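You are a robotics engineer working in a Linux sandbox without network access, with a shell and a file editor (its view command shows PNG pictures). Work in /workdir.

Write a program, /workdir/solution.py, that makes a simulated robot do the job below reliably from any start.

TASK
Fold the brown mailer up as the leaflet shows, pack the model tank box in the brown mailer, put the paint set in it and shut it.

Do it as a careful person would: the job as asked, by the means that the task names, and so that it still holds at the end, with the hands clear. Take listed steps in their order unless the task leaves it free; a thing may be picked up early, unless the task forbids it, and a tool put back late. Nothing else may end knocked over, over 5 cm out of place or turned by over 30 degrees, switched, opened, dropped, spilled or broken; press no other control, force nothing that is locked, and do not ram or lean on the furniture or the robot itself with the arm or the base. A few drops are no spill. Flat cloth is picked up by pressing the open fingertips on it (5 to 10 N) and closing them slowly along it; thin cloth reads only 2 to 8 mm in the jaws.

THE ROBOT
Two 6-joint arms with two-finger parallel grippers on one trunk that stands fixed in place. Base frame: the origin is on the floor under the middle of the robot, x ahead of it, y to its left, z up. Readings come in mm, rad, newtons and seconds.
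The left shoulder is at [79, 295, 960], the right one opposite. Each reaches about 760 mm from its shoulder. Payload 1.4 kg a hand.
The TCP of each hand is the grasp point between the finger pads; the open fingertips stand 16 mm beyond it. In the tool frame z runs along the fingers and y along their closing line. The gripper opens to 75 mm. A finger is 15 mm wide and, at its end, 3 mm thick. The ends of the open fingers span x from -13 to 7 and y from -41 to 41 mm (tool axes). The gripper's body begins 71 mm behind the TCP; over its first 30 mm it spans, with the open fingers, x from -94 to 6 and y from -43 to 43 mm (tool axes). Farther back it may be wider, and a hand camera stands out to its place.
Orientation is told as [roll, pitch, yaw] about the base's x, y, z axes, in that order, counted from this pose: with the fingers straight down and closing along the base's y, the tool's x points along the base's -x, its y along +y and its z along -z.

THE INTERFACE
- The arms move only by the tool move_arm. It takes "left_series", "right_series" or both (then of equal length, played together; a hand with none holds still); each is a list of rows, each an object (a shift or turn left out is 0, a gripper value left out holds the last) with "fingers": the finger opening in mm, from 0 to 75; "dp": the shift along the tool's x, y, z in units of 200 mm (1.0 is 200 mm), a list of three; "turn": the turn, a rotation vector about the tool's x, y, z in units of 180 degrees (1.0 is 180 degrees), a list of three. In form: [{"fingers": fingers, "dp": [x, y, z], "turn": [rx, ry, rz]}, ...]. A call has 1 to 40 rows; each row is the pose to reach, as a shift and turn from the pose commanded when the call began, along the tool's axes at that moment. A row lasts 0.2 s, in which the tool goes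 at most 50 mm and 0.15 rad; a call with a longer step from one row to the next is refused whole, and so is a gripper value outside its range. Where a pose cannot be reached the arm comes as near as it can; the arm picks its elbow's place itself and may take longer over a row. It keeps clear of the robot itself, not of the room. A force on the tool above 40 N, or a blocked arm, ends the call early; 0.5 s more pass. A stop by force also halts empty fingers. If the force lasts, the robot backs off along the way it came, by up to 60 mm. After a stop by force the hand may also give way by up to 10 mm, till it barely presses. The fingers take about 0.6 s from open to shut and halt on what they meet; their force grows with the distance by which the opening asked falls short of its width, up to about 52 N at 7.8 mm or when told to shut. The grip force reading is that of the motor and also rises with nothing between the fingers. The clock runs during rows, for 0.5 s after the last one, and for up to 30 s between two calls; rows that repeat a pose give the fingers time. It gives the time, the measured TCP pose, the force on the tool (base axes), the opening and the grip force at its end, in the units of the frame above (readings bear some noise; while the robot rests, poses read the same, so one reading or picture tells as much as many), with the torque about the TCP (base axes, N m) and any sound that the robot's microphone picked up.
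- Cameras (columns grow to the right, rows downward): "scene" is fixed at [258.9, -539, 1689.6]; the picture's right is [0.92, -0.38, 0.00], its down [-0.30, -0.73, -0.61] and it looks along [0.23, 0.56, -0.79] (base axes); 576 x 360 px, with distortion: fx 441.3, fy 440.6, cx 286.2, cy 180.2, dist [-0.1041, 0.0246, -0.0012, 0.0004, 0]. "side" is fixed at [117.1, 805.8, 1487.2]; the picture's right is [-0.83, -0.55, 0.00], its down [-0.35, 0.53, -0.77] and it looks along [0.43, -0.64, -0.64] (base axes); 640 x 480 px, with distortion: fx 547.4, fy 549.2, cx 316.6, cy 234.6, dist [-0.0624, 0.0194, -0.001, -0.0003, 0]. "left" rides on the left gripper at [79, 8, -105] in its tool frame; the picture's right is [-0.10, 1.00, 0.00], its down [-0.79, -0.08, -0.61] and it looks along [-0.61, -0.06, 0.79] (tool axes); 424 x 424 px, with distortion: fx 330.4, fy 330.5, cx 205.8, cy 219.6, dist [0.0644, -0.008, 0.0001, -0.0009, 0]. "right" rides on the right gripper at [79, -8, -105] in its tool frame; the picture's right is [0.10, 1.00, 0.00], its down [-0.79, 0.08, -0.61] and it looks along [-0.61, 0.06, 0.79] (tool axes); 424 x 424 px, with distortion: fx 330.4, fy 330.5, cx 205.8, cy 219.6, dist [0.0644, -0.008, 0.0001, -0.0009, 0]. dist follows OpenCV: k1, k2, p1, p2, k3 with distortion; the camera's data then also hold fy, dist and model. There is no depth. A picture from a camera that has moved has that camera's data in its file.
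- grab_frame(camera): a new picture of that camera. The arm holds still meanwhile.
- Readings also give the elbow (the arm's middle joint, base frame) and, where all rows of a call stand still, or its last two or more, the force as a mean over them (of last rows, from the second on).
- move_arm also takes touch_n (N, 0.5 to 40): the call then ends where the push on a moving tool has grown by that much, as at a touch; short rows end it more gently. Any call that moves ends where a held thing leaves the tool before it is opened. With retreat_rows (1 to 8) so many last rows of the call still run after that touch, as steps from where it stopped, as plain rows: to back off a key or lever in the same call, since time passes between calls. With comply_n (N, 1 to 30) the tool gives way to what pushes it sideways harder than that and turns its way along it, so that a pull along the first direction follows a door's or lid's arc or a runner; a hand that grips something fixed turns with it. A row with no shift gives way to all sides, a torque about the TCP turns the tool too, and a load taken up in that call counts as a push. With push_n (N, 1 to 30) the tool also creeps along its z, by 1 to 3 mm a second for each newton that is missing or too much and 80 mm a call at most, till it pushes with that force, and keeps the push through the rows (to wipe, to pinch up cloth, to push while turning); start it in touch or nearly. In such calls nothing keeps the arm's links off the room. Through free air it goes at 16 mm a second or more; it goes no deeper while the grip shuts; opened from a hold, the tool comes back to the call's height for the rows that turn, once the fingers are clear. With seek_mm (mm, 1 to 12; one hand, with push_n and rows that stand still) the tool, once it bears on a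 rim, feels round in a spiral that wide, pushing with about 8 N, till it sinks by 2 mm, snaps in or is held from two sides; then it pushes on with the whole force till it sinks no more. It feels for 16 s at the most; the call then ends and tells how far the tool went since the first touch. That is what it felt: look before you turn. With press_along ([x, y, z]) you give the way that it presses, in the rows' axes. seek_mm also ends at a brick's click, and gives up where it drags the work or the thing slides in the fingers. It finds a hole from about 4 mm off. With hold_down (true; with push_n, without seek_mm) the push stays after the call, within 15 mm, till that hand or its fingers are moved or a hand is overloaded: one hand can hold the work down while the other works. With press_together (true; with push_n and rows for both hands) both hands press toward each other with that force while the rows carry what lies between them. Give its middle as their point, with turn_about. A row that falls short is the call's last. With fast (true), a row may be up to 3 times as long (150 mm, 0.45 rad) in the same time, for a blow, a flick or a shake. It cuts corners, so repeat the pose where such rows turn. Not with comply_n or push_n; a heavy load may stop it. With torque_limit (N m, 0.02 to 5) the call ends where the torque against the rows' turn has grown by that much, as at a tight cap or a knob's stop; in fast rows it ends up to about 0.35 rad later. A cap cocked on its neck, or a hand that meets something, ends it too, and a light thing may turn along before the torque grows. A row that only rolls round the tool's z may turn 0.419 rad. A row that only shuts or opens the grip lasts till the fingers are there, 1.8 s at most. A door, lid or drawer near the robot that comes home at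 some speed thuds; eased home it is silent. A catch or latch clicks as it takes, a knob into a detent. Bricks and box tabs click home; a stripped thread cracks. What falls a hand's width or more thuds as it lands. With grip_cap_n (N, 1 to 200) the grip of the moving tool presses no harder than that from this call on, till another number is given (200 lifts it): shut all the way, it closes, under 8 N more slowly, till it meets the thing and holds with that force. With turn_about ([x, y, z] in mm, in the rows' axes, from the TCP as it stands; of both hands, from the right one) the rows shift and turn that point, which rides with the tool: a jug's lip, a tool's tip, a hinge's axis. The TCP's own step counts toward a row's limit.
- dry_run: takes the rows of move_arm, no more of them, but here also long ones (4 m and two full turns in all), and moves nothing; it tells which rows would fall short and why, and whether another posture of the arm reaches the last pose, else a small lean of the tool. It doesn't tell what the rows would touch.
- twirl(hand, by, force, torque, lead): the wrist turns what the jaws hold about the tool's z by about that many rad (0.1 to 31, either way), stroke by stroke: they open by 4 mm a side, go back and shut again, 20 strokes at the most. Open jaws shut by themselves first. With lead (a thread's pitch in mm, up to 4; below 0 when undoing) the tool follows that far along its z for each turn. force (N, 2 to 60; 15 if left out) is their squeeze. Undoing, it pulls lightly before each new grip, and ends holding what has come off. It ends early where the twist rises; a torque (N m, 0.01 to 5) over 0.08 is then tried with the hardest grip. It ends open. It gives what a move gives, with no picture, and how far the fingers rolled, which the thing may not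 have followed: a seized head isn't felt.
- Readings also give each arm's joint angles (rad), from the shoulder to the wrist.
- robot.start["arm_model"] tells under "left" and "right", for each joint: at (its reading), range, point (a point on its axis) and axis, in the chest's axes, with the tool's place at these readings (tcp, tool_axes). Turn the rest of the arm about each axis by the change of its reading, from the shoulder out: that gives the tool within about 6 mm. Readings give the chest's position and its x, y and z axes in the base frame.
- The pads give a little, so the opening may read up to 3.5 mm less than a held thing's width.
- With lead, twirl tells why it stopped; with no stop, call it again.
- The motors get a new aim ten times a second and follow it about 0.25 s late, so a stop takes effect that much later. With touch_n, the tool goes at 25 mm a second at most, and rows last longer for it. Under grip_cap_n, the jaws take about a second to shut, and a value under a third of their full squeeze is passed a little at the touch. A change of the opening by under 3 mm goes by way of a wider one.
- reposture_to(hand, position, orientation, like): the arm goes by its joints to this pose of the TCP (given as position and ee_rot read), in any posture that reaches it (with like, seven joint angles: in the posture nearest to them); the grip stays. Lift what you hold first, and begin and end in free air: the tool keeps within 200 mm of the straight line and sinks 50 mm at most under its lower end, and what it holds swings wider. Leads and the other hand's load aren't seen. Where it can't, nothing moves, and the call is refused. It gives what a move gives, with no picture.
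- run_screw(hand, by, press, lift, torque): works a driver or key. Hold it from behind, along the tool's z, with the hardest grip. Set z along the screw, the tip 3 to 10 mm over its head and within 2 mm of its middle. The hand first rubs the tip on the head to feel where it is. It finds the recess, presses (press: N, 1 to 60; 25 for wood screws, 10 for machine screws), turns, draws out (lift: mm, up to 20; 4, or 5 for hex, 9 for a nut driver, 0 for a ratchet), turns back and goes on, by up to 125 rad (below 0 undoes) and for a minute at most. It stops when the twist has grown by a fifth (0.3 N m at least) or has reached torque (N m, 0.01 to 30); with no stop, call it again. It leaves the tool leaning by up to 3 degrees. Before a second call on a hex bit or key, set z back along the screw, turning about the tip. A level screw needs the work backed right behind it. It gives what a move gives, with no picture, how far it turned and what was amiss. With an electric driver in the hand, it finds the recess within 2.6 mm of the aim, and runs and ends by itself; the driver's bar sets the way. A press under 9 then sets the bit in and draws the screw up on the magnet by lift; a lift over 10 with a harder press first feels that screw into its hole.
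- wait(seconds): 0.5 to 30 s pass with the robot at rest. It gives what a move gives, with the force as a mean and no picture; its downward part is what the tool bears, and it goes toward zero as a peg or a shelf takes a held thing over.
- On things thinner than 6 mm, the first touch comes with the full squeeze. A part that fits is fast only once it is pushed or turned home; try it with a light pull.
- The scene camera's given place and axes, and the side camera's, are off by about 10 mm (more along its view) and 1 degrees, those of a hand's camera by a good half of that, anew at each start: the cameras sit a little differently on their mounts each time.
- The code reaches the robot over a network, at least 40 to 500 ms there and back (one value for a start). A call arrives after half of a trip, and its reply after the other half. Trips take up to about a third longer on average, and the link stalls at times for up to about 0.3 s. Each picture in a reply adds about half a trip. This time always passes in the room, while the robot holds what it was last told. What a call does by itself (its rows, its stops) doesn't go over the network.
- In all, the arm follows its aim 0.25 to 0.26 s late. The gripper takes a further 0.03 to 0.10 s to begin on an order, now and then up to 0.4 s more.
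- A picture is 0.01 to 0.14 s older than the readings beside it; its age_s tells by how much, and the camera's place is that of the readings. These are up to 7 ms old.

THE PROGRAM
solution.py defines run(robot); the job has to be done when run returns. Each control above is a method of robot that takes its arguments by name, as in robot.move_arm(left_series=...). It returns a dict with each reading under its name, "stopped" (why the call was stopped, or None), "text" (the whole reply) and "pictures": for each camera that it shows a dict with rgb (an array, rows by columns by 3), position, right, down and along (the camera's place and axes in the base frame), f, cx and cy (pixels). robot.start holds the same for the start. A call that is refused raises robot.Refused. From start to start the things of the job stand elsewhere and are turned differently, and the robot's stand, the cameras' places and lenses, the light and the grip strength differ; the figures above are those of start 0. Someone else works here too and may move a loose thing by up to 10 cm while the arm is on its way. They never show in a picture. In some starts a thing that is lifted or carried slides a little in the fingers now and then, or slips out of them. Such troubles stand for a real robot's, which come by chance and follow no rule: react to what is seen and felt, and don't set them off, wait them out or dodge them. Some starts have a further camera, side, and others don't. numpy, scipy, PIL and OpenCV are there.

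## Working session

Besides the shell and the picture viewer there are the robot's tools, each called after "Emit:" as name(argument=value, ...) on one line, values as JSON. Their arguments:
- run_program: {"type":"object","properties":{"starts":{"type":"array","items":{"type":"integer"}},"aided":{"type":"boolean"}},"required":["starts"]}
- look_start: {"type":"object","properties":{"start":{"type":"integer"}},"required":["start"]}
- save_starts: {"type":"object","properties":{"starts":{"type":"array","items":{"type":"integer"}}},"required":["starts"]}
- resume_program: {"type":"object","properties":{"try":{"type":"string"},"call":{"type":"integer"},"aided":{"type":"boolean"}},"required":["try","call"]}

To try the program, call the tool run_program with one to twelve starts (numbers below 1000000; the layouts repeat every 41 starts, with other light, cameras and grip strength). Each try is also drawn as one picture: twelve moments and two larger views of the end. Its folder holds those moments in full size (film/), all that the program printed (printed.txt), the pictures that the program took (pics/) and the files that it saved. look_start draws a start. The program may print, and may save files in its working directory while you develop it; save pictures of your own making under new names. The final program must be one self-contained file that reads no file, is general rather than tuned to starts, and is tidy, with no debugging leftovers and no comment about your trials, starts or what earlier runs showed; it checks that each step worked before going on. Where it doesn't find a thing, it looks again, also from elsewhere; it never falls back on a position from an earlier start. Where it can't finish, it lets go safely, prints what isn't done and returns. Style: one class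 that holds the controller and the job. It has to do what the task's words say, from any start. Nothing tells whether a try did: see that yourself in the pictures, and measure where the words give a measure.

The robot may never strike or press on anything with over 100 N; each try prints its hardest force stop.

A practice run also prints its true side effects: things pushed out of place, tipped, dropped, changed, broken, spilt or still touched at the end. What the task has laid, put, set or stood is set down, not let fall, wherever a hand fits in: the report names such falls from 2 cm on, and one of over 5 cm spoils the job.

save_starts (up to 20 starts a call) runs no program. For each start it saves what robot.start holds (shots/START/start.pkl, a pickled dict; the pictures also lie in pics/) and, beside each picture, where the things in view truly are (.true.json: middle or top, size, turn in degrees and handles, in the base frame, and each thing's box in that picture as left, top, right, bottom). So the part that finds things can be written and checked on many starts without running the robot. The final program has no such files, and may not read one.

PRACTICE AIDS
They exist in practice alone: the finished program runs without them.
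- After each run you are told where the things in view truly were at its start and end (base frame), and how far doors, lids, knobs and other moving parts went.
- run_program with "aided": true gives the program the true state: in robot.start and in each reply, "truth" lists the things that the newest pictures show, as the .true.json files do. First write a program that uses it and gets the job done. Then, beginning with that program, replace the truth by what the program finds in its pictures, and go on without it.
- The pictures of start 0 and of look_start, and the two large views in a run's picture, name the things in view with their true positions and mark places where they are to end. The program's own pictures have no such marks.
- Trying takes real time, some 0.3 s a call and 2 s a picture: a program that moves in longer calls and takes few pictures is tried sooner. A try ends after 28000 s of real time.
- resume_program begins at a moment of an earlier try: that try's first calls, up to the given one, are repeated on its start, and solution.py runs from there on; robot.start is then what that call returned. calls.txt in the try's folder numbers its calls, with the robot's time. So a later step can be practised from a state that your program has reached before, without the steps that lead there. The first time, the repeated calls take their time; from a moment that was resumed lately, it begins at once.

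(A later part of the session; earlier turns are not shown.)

```bash
cd /workdir; sed -n '/== raise the back/,$p' runs/083_start230/log.txt | cut -c1-230 | head -50; for k in 211 232 233 225 229 227; do echo $k; grep -A2 -E "Could|TXT" runs/083_start$k/log.txt | grep -vE "^--|heard: click" | grep -E "Could|TXT|  in |truth" | cut -c1-220; done
```

```text
== raise the back wall 111
[125 t193] raise_back r q65
[138 t216] raise_back l q71
[148 t239] raise_back r q58 back=34
  TXT 155 stopped in row 14 (right hand): the force on the tool passed its limit at 40 N (the readings are from after the stop); the commanded pose is now the measured one
  reposture 163
[164 t282] raise_back r q-43 e(75,-31,25) back=45/38 lbe=-24/-0 rbe=-20/0
[164 t282] raise_back r q-50 e(77,-28,16) back=85/38 lbe=-20/-0 rbe=-22/0
  search [290. 110.]
[168 t286] raise_back r q69 back=37 lbe=-14/-0
  reposture 170
  TXT 176 right hand out of reach, approached as far as the arm can: row 10 (row 10: the arm would meet the robot's body; short by 4.0 mm and 0.017 rad)
  TXT 177 right hand out of reach, approached as far as the arm can: row 1 (row 1: the arm would meet the robot's body; short by 44.0 mm and 0.14 rad)
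Could not raise the back wall yet: a move was cut short: a pose was out of reach
  in raise_back:1689 press_back:1079 l(165,2,8) m(4,2,-2) F(-0,0,8) g74.8/0 r(65,1,53) m(0,0,0) F(2,0,5) g0.2/46
[179 t308]   truth back=128 lid=-3 rfe=3 rw=2 x=287 y=115 yaw=-123
  reposture 188
[190 t327] script r q24 front=65 back=74 rbe=-20/-1 rw=4
[190 t327] script r q24 front=65 back=74 rbe=-20/-1 rw=4
  search [275. 120.]
[194 t333] script r q66 e(4,3,0) front=65 back=73 lbe=-17/-1 rw=4
  TXT 202 right hand out of reach, approached as far as the arm can: row 10 (row 10: the arm would meet the robot's body; short by 5.0 mm and 0.035 rad)
  TXT 203 right hand out of reach, approached as far as the arm can: row 1 (row 1: the arm would meet the robot's body; short by 25.0 mm and 0.07 rad)
Could not raise the back wall yet: a move was cut short: a pose was out of reach
  in raise_back:1689 press_back:1079 l(162,-0,8) m(1,-0,-2) F(0,-1,8) g74.7/0 r(72,7,48) m(0,0,0) F(2,1,4) g0.0/45
[205 t357]   truth back=136 lid=2 lbe=-2 rbe=-2 rw=2 x=284 y=115 yaw=-120
  reposture 215
[217 t378] script r q-33 e(13,0,6) tilt1 front=9 back=94/79 rbe=-18/-1 rw=44/2
[217 t378] script r q16 e(9,12,1) tilt1 front=1 back=101/79 rbe=-19/-1 rw=0
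  search [265. 115.]
[221 t386] script r q50 e(5,4,0) front=45 back=78 lbe=-17/-1 rw=4
Could not raise the back wall yet: the left hand cannot reach [379. 252. 790.]
  in raise_back:1689 press_back:1071 hold_down:916 travel:465 route:418 reach:229 l(158,-92,176) m(-1,-0,2) F(1,-0,0) g74.8/0 r(310,283,171) m(2,-1,-3) F(-0,-1,1) g74.9/0
[224 t390]   truth front=46 back=79 rw=2 x=275 y=110 yaw=-129
[232 t399] script r q9 front=23 back=81 rbe=-18/-1 rw=1
[232 t399] script r q9 front=23 back=81 rbe=-19/-1 rw=1
  search [270. 110.]
[236 t406] script r q51 e(3,4,1) front=44 back=78 lbe=-17/-1 rbe=-20/-1 rw=4
Could not raise the back wall yet: the left hand cannot reach [378. 253. 790.]
  in raise_back:1689 press_back:1071 hold_down:916 travel:465 route:418 reach:229 l(158,-91,176) m(-1,-0,2) F(0,1,-0) g74.8/0 r(311,283,173) m(1,-0,-2) F(0,-0,0) g74.9/0
[239 t411]   truth front=46 back=79 rw=2 x=275 y=110 yaw=-129
Not done: raise the back wall; close the right side; close the left side; pack the model tank box; pack the paint set; fold the left wing; fold the right wing; shut the lid.
[245 t418] end front=46 back=79 rw=2 x=275 y=110 yaw=-129
211
Could not make room yet: the left hand found nothing to press on
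  in make_room:1615 pull_thing:1951 pull_thing:1354 land:1953 land:273 l(372,47,7) m(-2,-11,-10) F(-1,-0,1) g13.7/0 r(275,-98,177) m(-0,-1,2) F(-1,-1,-0) g75.0/0
[29 t43]   truth x=359 y=-21 yaw=-83
232
Could not close the left side yet: the left hand found nothing to press on
  in close_side:1725 seat_side:1207 land:1953 land:273 l(76,-14,51) m(-3,-6,-14) F(-3,1,10) g0.1/39 r(30,-52,27) m(2,3,-2) F(-0,1,3) g1.9/50
[275 t549]   truth front=90 lfe=89 lbe=89 lo=90 lt=95 li=84 rfe=89 rbe=89 ro=90 rt=87 ri=92 x=385 y=-104 yaw=-98
  TXT 469 stopped in row 10 (right hand): the held thing left the tool; the commanded pose is now the measured one
  TXT 470 stopped in row 1 (right hand): the held thing left the tool; the commanded pose is now the measured one
233
Could not close the left side yet: the left hand finds no clear way
  in close_side:1716 fold_ear:1705 look:1256 travel:465 route:460 l(131,20,39) m(-0,2,1) F(-1,-0,-2) g0.1/43 r(30,-56,27) m(2,-2,-2) F(1,1,4) g2.1/56
[271 t572]   truth front=90 lbe=90 rfe=89 rbe=89 ro=90 rt=88 ri=91 x=388 y=94 yaw=-85
Could not close the left side yet: the right hand missed the front wall
  in close_side:1714 bring:1673 take_front:1669 hold_front:1111 check_grip:934 l(221,-64,177) m(-1,-0,2) F(-0,1,-2) g75.2/0 r(9,-34,65) m(-24,17,36) F(2,-2,10) g0.0/38
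[291 t611]   truth front=83 back=86 lbe=90 rfe=89 rbe=89 ro=90 rt=87 ri=92 rw=2 x=410 y=122 yaw=-85
  TXT 295 right hand out of reach, approached as far as the arm can: row 1 (row 1: the arm can't take that pose from this posture; short by 0.0 mm and 0.14 rad)
Could not close the left side yet: the left side does not latch
  in close_side:1730 l(119,-19,110) m(-0,-0,0) F(-0,0,-1) g74.8/0 r(36,-54,28) m(1,0,-1) F(-2,1,5) g2.0/56
[368 t759]   truth front=89 back=86 lbe=90 rfe=89 rbe=89 ro=90 rt=87 ri=92 x=393 y=102 yaw=-85
225
  TXT 268 stopped in row 2 (left hand): the force on the tool passed its limit at 40 N (the readings are from after the stop); the commanded pose is now the measured one
  TXT 449 stopped in row 10 (right hand): the held thing left the tool; the commanded pose is now the measured one
229
  TXT 67 stopped in row 3 (left hand): the force on the tool passed its limit at 40 N (the readings are from after the stop); the commanded pose is now the measured one
  TXT 477 stopped in row 10 (right hand): the held thing left the tool; the commanded pose is now the measured one
227
  TXT 63 stopped in row 5 (right hand): the force on the tool passed its limit at 40 N (the readings are from after the stop); the commanded pose is now the measured one
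```

```bash
cd /workdir && wc -l src/*.py && cat src/a_head.py src/b_arm.py
```

```text
   157 src/a_head.py
   318 src/b_arm.py
    84 src/c_model.py
    89 src/d_find.py
   221 src/d_see.py
   339 src/e_job.py
   101 src/e_look.py
   132 src/f_pack.py
   128 src/f_shut.py
   306 src/g_steps.py
     4 src/z_tail.py
  1879 total
"""Folds the mailer blank, packs the tank box and the paint set in it and shuts it.

Mailer frame: u to the right, v towards the lid, z up from the underside of the base (mm).
Hand poses are written for the right hand in that frame and mirrored for the left one.
"""
import re
from collections import namedtuple
from functools import partial

import cv2
import numpy as np
from scipy.ndimage import gaussian_filter, gaussian_filter1d, map_coordinates
from scipy.optimize import least_squares
from scipy.spatial.transform import Rotation

HANDS = ("left", "right")
SIDE = {"left": -1, "right": 1}
OTHER = {"left": "right", "right": "left"}
U, V, Z = np.eye(3)
TABLE = 750.0
CARD = 3.0
DOWN = np.diag([-1.0, 1.0, -1.0])               # the tool's axes at zero roll, pitch and yaw
JOINTS = [0, 1, 3, 4, 5, 6]
STIFFNESS = np.array([72.0, 68.0, 67.0, 11.5, 12.0, 10.0])      # N m / rad
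SLACK = np.radians([0.18, 0.68, 0.40, 0.27, 0.34, 0.30])        # by which a joint trails its aim
FLEX = np.radians([0.0, 0.08, 0.15, 0.45, 0.0, 0.0])            # per N m, unseen by the readings
BENT = np.radians(27)                           # a straighter elbow gives false force stops
TIP = np.array([0.0, 0.0, 15.5])
POINT = np.array([5.0, 0.0, 15.3])              # the fingertips' leading corner
WALL = 60.3
WING = 29.0                                     # the most that the wing is bent while it serves as a handle

# Right half of the blank: name, parent, point on the crease, direction across it, outline.
# The outline runs anticlockwise from one end of the crease to the other.
PANELS = [
    ("front", "base", (0, -51.5), (0, -1), [(-86.5, -51.5), (-86.5, -111.8), (86.5, -111.8), (86.5, -51.5)]),
    ("back", "base", (0, 51.5), (0, 1), [(86.5, 51.5), (86.5, 112.4), (-86.5, 112.4), (-86.5, 51.5)]),
    ("lid", "back", (0, 112.4), (0, 1), [(77.2, 112.4), (77.2, 212.1), (-77.2, 212.1), (-77.2, 112.4)]),
    ("tuck", "lid", (0, 212.1), (0, 1), [(73, 212.1), (73, 250), (70.5, 259), (64, 265.4), (55, 268), (-55, 268),
                                         (-64, 265.4), (-70.5, 259), (-73, 250), (-73, 212.1)]),
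    ("front ear", "front", (85, -80), (1, 0), [(85, -110), (109, -108.5), (133, -94), (133, -58), (130, -55), (85, -54.5)]),
    ("back ear", "back", (85, 80), (1, 0), [(85, 54.5), (130, 55), (133, 58), (133, 94), (109, 108.5), (85, 110)]),
    ("outer", "base", (88.3, 0), (1, 0), [(88.3, -53), (149.4, -53), (149.4, 53), (88.3, 53)]),
    ("top", "outer", (149.4, 0), (1, 0), [(149.4, -49.2), (156.1, -49.2), (156.1, 49.2), (149.4, 49.2)]),
    ("inner", "top", (156.1, 0), (1, 0), [(156.1, -49), (216, -46), (216, 46), (156.1, 49)]),
    ("wing", "lid", (77.2, 160), (1, 0), [(77.2, 115), (90, 117.8), (100, 122.7), (110.3, 130.6), (120.3, 141.7),
                                          (130.2, 157), (130, 187.5), (77.2, 206.5)]),
]
# The angles that the folds may pass through; a side's three creases spring back together.
COURSES = {"front": {"front": (0, 100)}, "back": {"back": (0, 100)}, "lid": {"lid": (-25, 50)}, "tuck": {"tuck": (-15, 75)},
           "closure": {"lid": (-15, 55, 62, 93), "tuck": (48, 44, 115, 88)}}
for _hand in HANDS:
    COURSES.update({f"{_hand} {name}": {f"{_hand} {name}": (-40, 115)} for name in ("front ear", "back ear", "wing")})
    COURSES[f"{_hand} side"] = {f"{_hand} outer": (0, 47, 90), f"{_hand} top": (0, 37, 82), f"{_hand} inner": (0, 66, 98)}

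TANK, PAINTS = "model tank box", "paint set"
SIZE = {TANK: np.array([125.0, 54.0, 21.0]), PAINTS: np.array([100.0, 44.0, 17.0])}
PACKER = {TANK: "left", PAINTS: "right"}
BASE = [(-88.3, -51.5), (88.3, -51.5), (88.3, 51.5), (-88.3, 51.5)]

# Layout of the estimated state: joint zeros, camera mounts, the mailer's pose, its folds, one picture's own error.
ZERO = {"left": slice(0, 6), "right": slice(6, 12)}
MOUNT = {"left": slice(12, 18), "right": slice(18, 24), "scene": slice(24, 30), "side": slice(30, 36)}
POSE, FOLDS, WOBBLE = slice(36, 42), slice(42, 58), slice(58, 64)
UNCALIBRATED = np.r_[[0.04] * 12, ([0.012] * 3 + [5, 5, 8]) * 2, ([0.02] * 3 + [10, 10, 15]) * 2, [1e-4] * 28]

# Middles and half sizes of the robot's platform and of its shoulders.
BODY = [((0, 0, 840), (172, 450, 25)), ((65, 300, 930), (55, 55, 90)), ((65, -300, 930), (55, 55, 90))]

CELL = 5.0
CELLS = np.stack(np.meshgrid(np.arange(0, 950, CELL), np.arange(-600, 700, CELL), [TABLE], indexing="ij"), -1)[:, :, 0]

OUTLINE, STEP, GROOVE = range(3)                # card before something else, card before card, a flat crease

Carried = namedtuple("Carried", "name held origin pitch")
Edges = namedtuple("Edges", "numbers kinds points pixels normals")
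Spot = namedtuple("Spot", "pose opening wrench")
Panel = namedtuple("Panel", "name parent pivot axis outline normals limits")


class Trouble(Exception):
    """A step did not go as planned."""


def turn(axis, degrees):
    return cv2.Rodrigues(np.radians(degrees) * np.asarray(axis, float))[0]


def frame(rotation=np.eye(3), position=(0, 0, 0)):
    pose = np.eye(4)
    pose[:3, :3], pose[:3, 3] = rotation, position
    return pose


def screw(x):
    return frame(cv2.Rodrigues(np.array(x[:3], float))[0], x[3:6])


def rotvec(rotation):
    return Rotation.from_matrix(rotation).as_rotvec()


def carry(pose, points):
    return np.asarray(points, float) @ pose[:3, :3].T + pose[:3, 3]


def inverse(pose):
    return frame(pose[:3, :3].T, -pose[:3, :3].T @ pose[:3, 3])


def unit(vectors):
    vectors = np.asarray(vectors, float)
    return vectors / (np.linalg.norm(vectors, axis=-1, keepdims=True) + 1e-12)


def dot(first, second):
    return (first * second).sum(-1)


def polar(degrees):
    return np.cos(np.radians(degrees)), np.sin(np.radians(degrees))


def near_pad(gap):
    """The tip of the pad on the -v side of a hand whose camera is towards +u."""
    return POINT + (0, gap / 2, 0)


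def far_pad(gap):
    return POINT - (0, gap / 2, 0)


class MailerJob:
    def __init__(self, robot):
        self.robot = robot
        self.reading = robot.start
        self.arms = {hand: self.arm_model(hand) for hand in HANDS}
        self.aim = {hand: self.read_pose(hand) for hand in HANDS}
        self.joints = {hand: self.read_joints(hand) for hand in HANDS}
        self.drift = {hand: np.zeros(6) for hand in HANDS}
        self.wrench = {hand: np.zeros(6) for hand in HANDS}
        self.opening = {hand: 75.0 for hand in HANDS}
        self.panels = self.cut_panels()
        self.index = {panel.name: k for k, panel in enumerate(self.panels)}
        self.marks = self.edge_marks()
        self.state = np.zeros(64)
        self.spread = np.diag(UNCALIBRATED ** 2)
        self.cameras = [camera for camera in ("scene", "side") if camera in robot.start["pictures"]]
        self.edge, self.lane = 0.0, 0.0
        self.obstacles = []
        self.things = {}
        self.load = {hand: np.zeros((0, 4)) for hand in HANDS}
        self.carried = {}
        self.known = np.zeros(16)
        self.white = {}
        self.clicked, self.latched, self.taken = set(), set(), set()
        self.unsure = set()

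    # ------------------------------------------------------------------ the arms

    def arm_model(self, hand):
        model, start = self.robot.start["arm_model"][hand], self.robot.start
        chest = frame(np.array(start["chest axes"], float).T, start["chest position"])
        tool = frame(Rotation.from_matrix(np.array(model["tool_axes"]).T).as_matrix(), model["tcp"])
        ends = np.array(model["range"])[JOINTS]
        ends[2, 0] = BENT
        return {"axes": unit(np.array(model["axis"])[JOINTS] @ chest[:3, :3].T),
                "points": carry(chest, np.array(model["point"])[JOINTS]), "tool": chest @ tool,
                "at": np.array(model["at"])[JOINTS], "range": ends}

    def read_pose(self, hand):
        rotation = Rotation.from_euler("xyz", self.reading[hand + "_ee_rot"]).as_matrix() @ DOWN
        return frame(rotation, self.reading[hand + "_position"])

    def read_joints(self, hand):
        return np.array(self.reading[hand + "_joint angles"], float)[JOINTS]

    def chain(self, hand, joints):
        """The tool's pose and each joint's axis and place, by the robot's own model."""
        arm, link, axes, points = self.arms[hand], np.eye(4), [], []
        for axis, point, angle in zip(arm["axes"], arm["points"], joints - arm["at"]):
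            axes.append(link[:3, :3] @ axis)
            points.append(carry(link, point))
            rotation = cv2.Rodrigues(axis * angle)[0]
            link = link @ frame(rotation, point - rotation @ point)
        return link @ arm["tool"], np.array(axes), np.array(points)

    def true_chain(self, hand, joints):
        """As chain, with the calibrated joint zeros and the sag under the arm's weight."""
        tool, axes, points = self.chain(hand, joints)
        weights = np.array([[1, 1, 0, 0, 0, 0], [1, 1, 1, 0, 0, 0], [1] * 6]) * np.array([[0.012], [0.008], [0.008]])
        levers = np.array([points[2], points[3], carry(tool, (-40, 0, -140))])[:, None] - points
        load = ((levers[..., 0] * axes[:, 1] - levers[..., 1] * axes[:, 0]) * weights).sum(0)
        return self.chain(hand, joints + self.state[ZERO[hand]] + FLEX * load)

    def tool(self, hand):
        return self.true_chain(hand, self.read_joints(hand))[0]

    def solve(self, hand, pose, joints=None):
        """Joint readings that truly bring the tool to the pose, and their least margin to a joint's end."""
        if joints is None:
            bearing = SIDE[hand] * np.arctan2(*(pose[:2, 3] - self.arms[hand]["points"][0, :2])[::-1])
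            roll = SIDE[hand] * np.arctan2(pose[1, 0] + pose[0, 1], pose[1, 1] - pose[0, 0])
            joints = np.array([bearing, 0.4, 1.6, 1.0, 1.57, (bearing + roll + np.pi) % (2 * np.pi) - np.pi])
        for _ in range(40):
            tool, axes, points = self.true_chain(hand, joints)
            error = np.r_[pose[:3, 3] - tool[:3, 3], 200 * rotvec(pose[:3, :3] @ tool[:3, :3].T)]
            if np.linalg.norm(error) < 0.05:
                ends = self.arms[hand]["range"]
                return joints, min((joints - ends[:, 0]).min(), (ends[:, 1] - joints).min())
            jacobian = np.vstack([np.cross(axes, tool[:3, 3] - points).T, 200 * axes.T])
            step = np.linalg.solve(jacobian.T @ jacobian + 10 * np.eye(6), jacobian.T @ error)
            joints = joints + step / max(1.0, np.abs(step).max() / 0.4)
        return joints, -1.0

    def reach(self, hand, pose, joints=None):
        """As solve; if the pose lies a little beyond the arm's range, the fingertips keep their place and the hand leans."""
        found, margin = self.solve(hand, pose, joints)
        if margin > 0.03:
            return found

        def miss(joints):
            tool = self.true_chain(hand, joints)[0]
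            return np.r_[carry(tool, TIP) - carry(pose, TIP), 20 * rotvec(tool[:3, :3] @ pose[:3, :3].T)]

        ends = self.arms[hand]["range"].T + [[0.03], [-0.03]]
        nearest = least_squares(miss, np.clip(found if joints is None else joints, *ends), bounds=ends)
        if np.linalg.norm(nearest.fun) > 5:
            raise Trouble(f"the {hand} hand cannot reach {np.round(pose[:3, 3])}")
        return nearest.x

    @staticmethod
    def spot(base, point, rotation, opening, at=TIP, push=(0, 0, 0)):
        """The hand with its point `at` on `point`, pushing there; given in the frame `base`, which may be a mirrored one."""
        axes, lever = base[:3, :3], rotation @ np.asarray(at, float)
        pose = frame(axes @ rotation @ np.diag([1.0, np.sign(np.linalg.det(axes)), 1.0]), carry(base, point - lever))
        force = axes @ np.asarray(push, float)
        return Spot(pose, opening, np.r_[force, np.cross(axes @ lever, force) / 1000])

    def here(self, hand, shift=(0, 0, 0), opening=None):
        """Where the hand is meant to be now, shifted along the base's axes."""
        pose = frame(position=shift) @ self.true_chain(hand, self.joints[hand])[0]
        return Spot(pose, self.opening[hand] if opening is None else opening, np.zeros(6))

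    def move(self, pace=30.0, rest=0, cap=None, **paths):
        """Takes the hands through their spots in straight lines, by up to `pace` mm a row."""
        paths = {hand: [path] if isinstance(path, Spot) else path for hand, path in paths.items()}
        last = {hand: self.here(hand)._replace(wrench=self.wrench[hand]) for hand in paths}
        joints = {hand: self.joints[hand] for hand in paths}
        tracks = {hand: [] for hand in paths}
        for k in range(max(map(len, paths.values()))):
            goal = {hand: path[min(k, len(path) - 1)] for hand, path in paths.items()}
            steps = {hand: inverse(last[hand].pose) @ goal[hand].pose for hand in paths}
            count = int(max(max(np.linalg.norm(step[:3, 3]) / pace, np.linalg.norm(rotvec(step[:3, :3])) / 0.12,
                                np.linalg.norm((goal[hand].wrench - last[hand].wrench)[:3]) / 8)
                            for hand, step in steps.items())) + 1
            for hand, step in steps.items():
                for part in np.arange(1, count + 1) / count:
                    pose = last[hand].pose @ screw(part * np.r_[rotvec(step[:3, :3]), step[:3, 3]])
                    joints[hand] = self.reach(hand, pose, joints[hand])
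                    wrench = (1 - part) * last[hand].wrench + part * goal[hand].wrench
                    tracks[hand].append((joints[hand], goal[hand].opening, wrench))
            last = goal
        self.play({hand: track + track[-1:] * rest for hand, track in tracks.items()}, cap)

    def land(self, hand, goal):
        """Sets the hand down on the spot first and only then loads it; gives by how much higher it came to rest."""
        self.move(pace=8, rest=1, **{hand: Spot(frame(position=-4 * Z) @ goal.pose, goal.opening, np.zeros(6))})
        rise = float(np.clip(self.tool(hand)[2, 3] - goal.pose[2, 3], -4, 4))
        parts = np.linspace(0, 1, int(np.linalg.norm(goal.wrench[:3]) / 2.5) + 2)[1:]
        self.move(rest=1, **{hand: [Spot(frame(position=rise * Z) @ goal.pose, goal.opening, part * goal.wrench) for part in parts]})
        if self.tool(hand)[2, 3] < goal.pose[2, 3] - 9:
            raise Trouble(f"the {hand} hand found nothing to press on")
        return rise

    def leave(self, hand, *path, pace=15):
        """Unloads the hand where it is, and only then moves it away."""
        self.move(pace=pace, **{hand: [self.here(hand)] * 2 + list(path)})

    def play(self, tracks, cap=None):
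        """Runs joint tracks, aiming beyond them by what the joints' friction and the wanted push take up."""
        aims = {}
        for hand, track in tracks.items():
            before, drift, aims[hand] = self.joints[hand], self.drift[hand], []
            for joints, opening, wrench in track:
                drift = np.clip(drift + 3 * (joints - before), -SLACK, SLACK)
                tool, axes, points = self.chain(hand, joints)
                torques = np.cross(axes, tool[:3, 3] - points) @ wrench[:3] / 1000 + axes @ wrench[3:]
                ends = self.arms[hand]["range"]
                aim = np.clip(joints + drift + torques / STIFFNESS, ends[:, 0] + 0.012, ends[:, 1] - 0.012)
                aims[hand].append(self.chain(hand, aim)[0])
                before = joints
            self.joints[hand], self.opening[hand], self.wrench[hand] = track[-1]
            self.drift[hand] = drift
        self.play_rows([{hand: (aims[hand][k], tracks[hand][k][1]) for hand in tracks} for k in range(len(track))], cap)

    def play_rows(self, aims, cap, tries=4):
        """Cuts the way through the aims (pose and opening for each hand) into rows and calls of the allowed length."""
        rows, last = [], self.aim
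        for aim in aims:
            steps = {hand: inverse(last[hand]) @ pose for hand, (pose, _) in aim.items()}
            steps = {hand: np.r_[rotvec(step[:3, :3]), step[:3, 3]] for hand, step in steps.items()}
            count = int(max(max(np.linalg.norm(s[:3]) / 0.148, np.linalg.norm(s[3:]) / 49.5) for s in steps.values())) + 1
            rows += [{hand: (last[hand] @ screw(steps[hand] * n / count), aim[hand][1]) for hand in aim}
                     for n in range(1, count + 1)]
            last = {hand: pose for hand, (pose, _) in aim.items()}
        for first in range(0, len(rows), 40):
            self.send(rows[first:first + 40], cap, tries)

    def send(self, rows, cap, tries=4):
        orders = {} if cap is None else {"grip_cap_n": cap}
        for hand in rows[0]:
            steps = [(inverse(self.aim[hand]) @ row[hand][0], row[hand][1]) for row in rows]
            orders[hand + "_series"] = [{"fingers": float(opening), "dp": (step[:3, 3] / 200).tolist(),
                                         "turn": (rotvec(step[:3, :3]) / np.pi).tolist()} for step, opening in steps]
        self.reading = self.robot.move_arm(**orders)
        cause, text = self.reading["stopped"], self.reading["text"]
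        if "click" in (self.reading.get("heard") or ""):
            self.clicked.update(rows[0])
        done = int(re.search(r"row (\d+)", cause + " row 1")[1]) if cause else len(rows)
        self.aim.update({hand: pose for hand, (pose, _) in rows[done - 1].items()})
        self.unsure.update(hand for hand in rows[0] if cause or f"{hand} hand out of reach" in text)
        short = [float(mm) + 100 * float(rad) for mm, rad in re.findall(r"short by ([\d.]+) mm and ([\d.]+) rad", text)]
        if not cause and max(short, default=0) < 15:
            return
        for hand in {hand for hand in HANDS if f"{hand} hand" in (cause or "")} | set(rows[0]):
            self.aim[hand] = self.read_pose(hand)
        if cause and tries >= (1 if "left the tool" in cause else 4):
            return self.play_rows(rows[done - 1:], cap, tries - 1)
        for hand in rows[0]:
            self.joints[hand], self.drift[hand], self.wrench[hand] = self.read_joints(hand), np.zeros(6), np.zeros(6)
        raise Trouble(f"a move was cut short: {cause or 'a pose was out of reach'}")

    def anchor(self, hand):
        """After a stop the robot's aim is not known exactly; gives it anew, absolutely, once the hand is in free air."""
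        aim, off = self.aim[hand], self.chain(hand, self.joints[hand])[0][:3, 3] - self.read_pose(hand)[:3, 3]
        if hand in self.unsure or np.linalg.norm(off) > 7:
            angles = Rotation.from_matrix(aim[:3, :3] @ DOWN).as_euler("xyz")
            try:
                self.reading = self.robot.reposture_to(hand=hand, position=aim[:3, 3].tolist(), orientation=angles.tolist(),
                                                       like=self.reading[hand + "_joint angles"])
                self.unsure.discard(hand)
            except self.robot.Refused:
                pass

    def settle(self, *hands):
        """Nudges hands in free air until they are within a millimetre or so of where they are meant to be."""
        for _ in range(2):
            tracks = {}
            for hand in hands:
                wanted, joints = self.joints[hand], self.read_joints(hand)
                miss = self.chain(hand, wanted)[0][:3, 3] - self.chain(hand, joints)[0][:3, 3]
                if np.linalg.norm(miss) > 1.3:
                    error, lead = wanted - joints, self.drift[hand] + wanted - joints
                    lead = np.where(lead * error > 0, np.maximum(abs(lead), 0.7 * SLACK), SLACK) * np.sign(error)
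                    tracks[hand] = np.where(abs(error) > 0.001, np.clip(lead, -0.03, 0.03), self.drift[hand])
            if not tracks:
                return
            self.drift.update(tracks)
            self.play_rows([{hand: (self.chain(hand, self.joints[hand] + lead)[0], self.opening[hand])
                             for hand, lead in tracks.items()}], None)

    def grip(self, hand, opening, cap=None, rest=0):
        self.play({hand: [(self.joints[hand], opening, self.wrench[hand])] * (1 + rest)}, cap)
        return self.reading[hand + "_opening"]

    # ------------------------------------------------------------------ keeping clear

    @staticmethod
    def hull(hand, opening):
        """Balls (x, y, z, radius) in tool axes that make up the hand."""
        rows = [(14, -3, 1.5), (5, -11, 2.5), (-4, -18, 3), (-16, -25, 4), (-30, -33, 5.5), (-45, -45, 7.5), (-62, -70, 10)]
        balls = [(x, side * (opening / 2 + r), z, r) for z, far, r in rows for side in (-1, 1)
                 for x in np.linspace(far, 7 - r, 2 + int(-far / 12))]
        balls += [(x, y, -86, 15) for x in np.linspace(-79, -9, 5) for y in (-28, -9, 9, 28)]
        balls += [(-44, 0, z, 35) for z in (-130, -160, -190)]
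        balls += [(x, -8 * SIDE[hand], -105, r) for x, r in ((15, 12), (35, 12), (55, 12), (82, 24))]
        return np.array(balls, float)

    def balls(self, hand, joints, opening):
        """The hand, wrist and forearm as balls in the base frame."""
        tool, axes, points = self.true_chain(hand, joints)
        hull = np.vstack([self.load[hand], self.hull(hand, opening)])
        wrist = points[4] - axes[4] * ((points[4] - points[3]) @ axes[4])
        arm = [np.r_[wrist + axes[4] * d, 35] for d in (-67, -33, 0, 33, 67)] + [np.r_[points[3], 54]]
        arm += [np.r_[points[3] + (points[2] - points[3]) * part, 32] for part in np.linspace(0.2, 1, 6)]
        return np.vstack([np.c_[carry(tool, hull[:, :3]), hull[:, 3]], arm])

    def card_gaps(self, balls):
        """For each panel, how far the nearest ball is from it."""
        gaps = []
        for panel, pose in zip(self.panels, self.panel_poses()):
            local = carry(inverse(pose), balls[:, :3])
            beside = np.maximum((local[:, :2] @ panel.normals.T - panel.limits).max(1), 0)
            gaps.append((np.hypot(beside, local[:, 2] - CARD / 2) - balls[:, 3]).min() - CARD / 2)
        return np.array(gaps)

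    def room_gap(self, balls):
        """How far the balls are from the robot's own body and from the things that stand about."""
        gaps = []
        things = [(pose @ frame(position=SIZE[name] * Z / 2), SIZE[name] / 2) for name, pose in self.things.items()]
        for pose, half in self.obstacles + things + [(frame(position=middle), half) for middle, half in BODY]:
            beyond = np.maximum(np.abs(carry(inverse(pose), balls[:, :3])) - half, 0)
            gaps.append((np.linalg.norm(beyond, axis=1) - balls[:, 3]).min())
        return min(gaps)

    @staticmethod
    def arm_gap(one, two):
        return (np.linalg.norm(one[:, None, :3] - two[:, :3], axis=2) - one[:, 3:] - two[:, 3]).min()

    def gaps(self, hand, joints, opening):
        balls, other = self.balls(hand, joints, opening), OTHER[hand]
        return np.array([(balls[:, 2] - balls[:, 3]).min() - TABLE, self.card_gaps(balls).min(), self.room_gap(balls),
                         self.arm_gap(balls, self.balls(other, self.joints[other], self.opening[other]))])

    def route(self, hand, goal):
        """A joint track to the goal that keeps clear of everything: straight if it can be, else by way of higher poses."""
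        start, end = self.joints[hand], self.reach(hand, goal.pose)
        openings = (self.opening[hand], goal.opening)
        ends = [self.gaps(hand, joints, opening) for joints, opening in zip((start, end), openings)]

        def lifted(joints, rise, back):
            pose = self.true_chain(hand, joints)[0]
            inward = unit((self.arms[hand]["points"][0] - pose[:3, 3]) * (1, 1, 0))
            found, margin = self.solve(hand, frame(position=rise * Z + back * inward) @ pose, joints)
            return np.clip(found, *(self.arms[hand]["range"].T + [[0.08], [-0.08]])) if margin > -0.8 else None

        def beside(joints):
            base = self.side(hand)
            behind = carry(inverse(base), self.true_chain(hand, joints)[0][:3, 3])[1] > 80
            found, margin = self.solve(hand, self.spot(base, (245, 150, 180) if behind else (215, -5, 180), self.tilted(0, 10), 0).pose)
            return found if margin > 0.08 else None

        def leg(first, second):
            reach = np.linalg.norm(self.chain(hand, second)[0][:3, 3] - self.chain(hand, first)[0][:3, 3])
            rows = max(reach / 40, np.abs(second - first).max() / 0.12) * (1.7 if hand in self.carried else 1)
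            return list(np.linspace(first, second, int(rows) + 2)[1:])

        best = (-np.inf, None)
        detours = [(0, 0), (40, 0), (80, 20), (60, 80), (130, 40), (110, 120), (200, 100), (180, 180), (250, 60)]
        for n, (rise, back) in enumerate(detours + detours[:4]):
            vias = [lifted(joints, rise, back) for joints in (start, end)] if rise else []
            if n >= len(detours):
                vias[1:1] = [beside(joints) for joints in (start, end)]
            stops = [start] + [via for via in vias if via is not None] + [end]
            track = sum((leg(a, b) for a, b in zip(stops, stops[1:])), [])
            places = np.array([self.chain(hand, joints)[0][:3, 3] for joints in [start] + track])
            slack = np.inf
            for joints, place in zip(track, places[1:]):
                away = np.linalg.norm(place - places[[0, -1]], axis=1)
                wanted = np.minimum(22, np.min([gap - 3 + 0.15 * d for gap, d in zip(ends, away)], axis=0))
                slack = min(slack, (self.gaps(hand, joints, goal.opening) - wanted).min())
                if slack < best[0]:
                    break
            if slack > best[0]:
                best = (slack, track)
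            if slack >= 0:
                break
        if best[0] < -12:
            raise Trouble(f"the {hand} hand finds no clear way")
        return [(joints, goal.opening, np.zeros(6)) for joints in best[1]]

    def travel(self, **goals):
        """Takes the hands through free air to their goals, together where they stay apart."""
        tracks = {hand: self.route(hand, goal) for hand, goal in goals.items()}
        count = max(map(len, tracks.values()))
        tracks = {hand: track + track[-1:] * (count - len(track)) for hand, track in tracks.items()}
        if len(tracks) == 2 and min(self.arm_gap(self.balls("left", *a[:2]), self.balls("right", *b[:2]))
                                    for a, b in zip(tracks["left"], tracks["right"])) < 20:
            for hand, goal in goals.items():
                self.travel(**{hand: goal})
        else:
            self.play({hand: track + track[-1:] for hand, track in tracks.items()})
            for hand in goals:
                self.anchor(hand)
```

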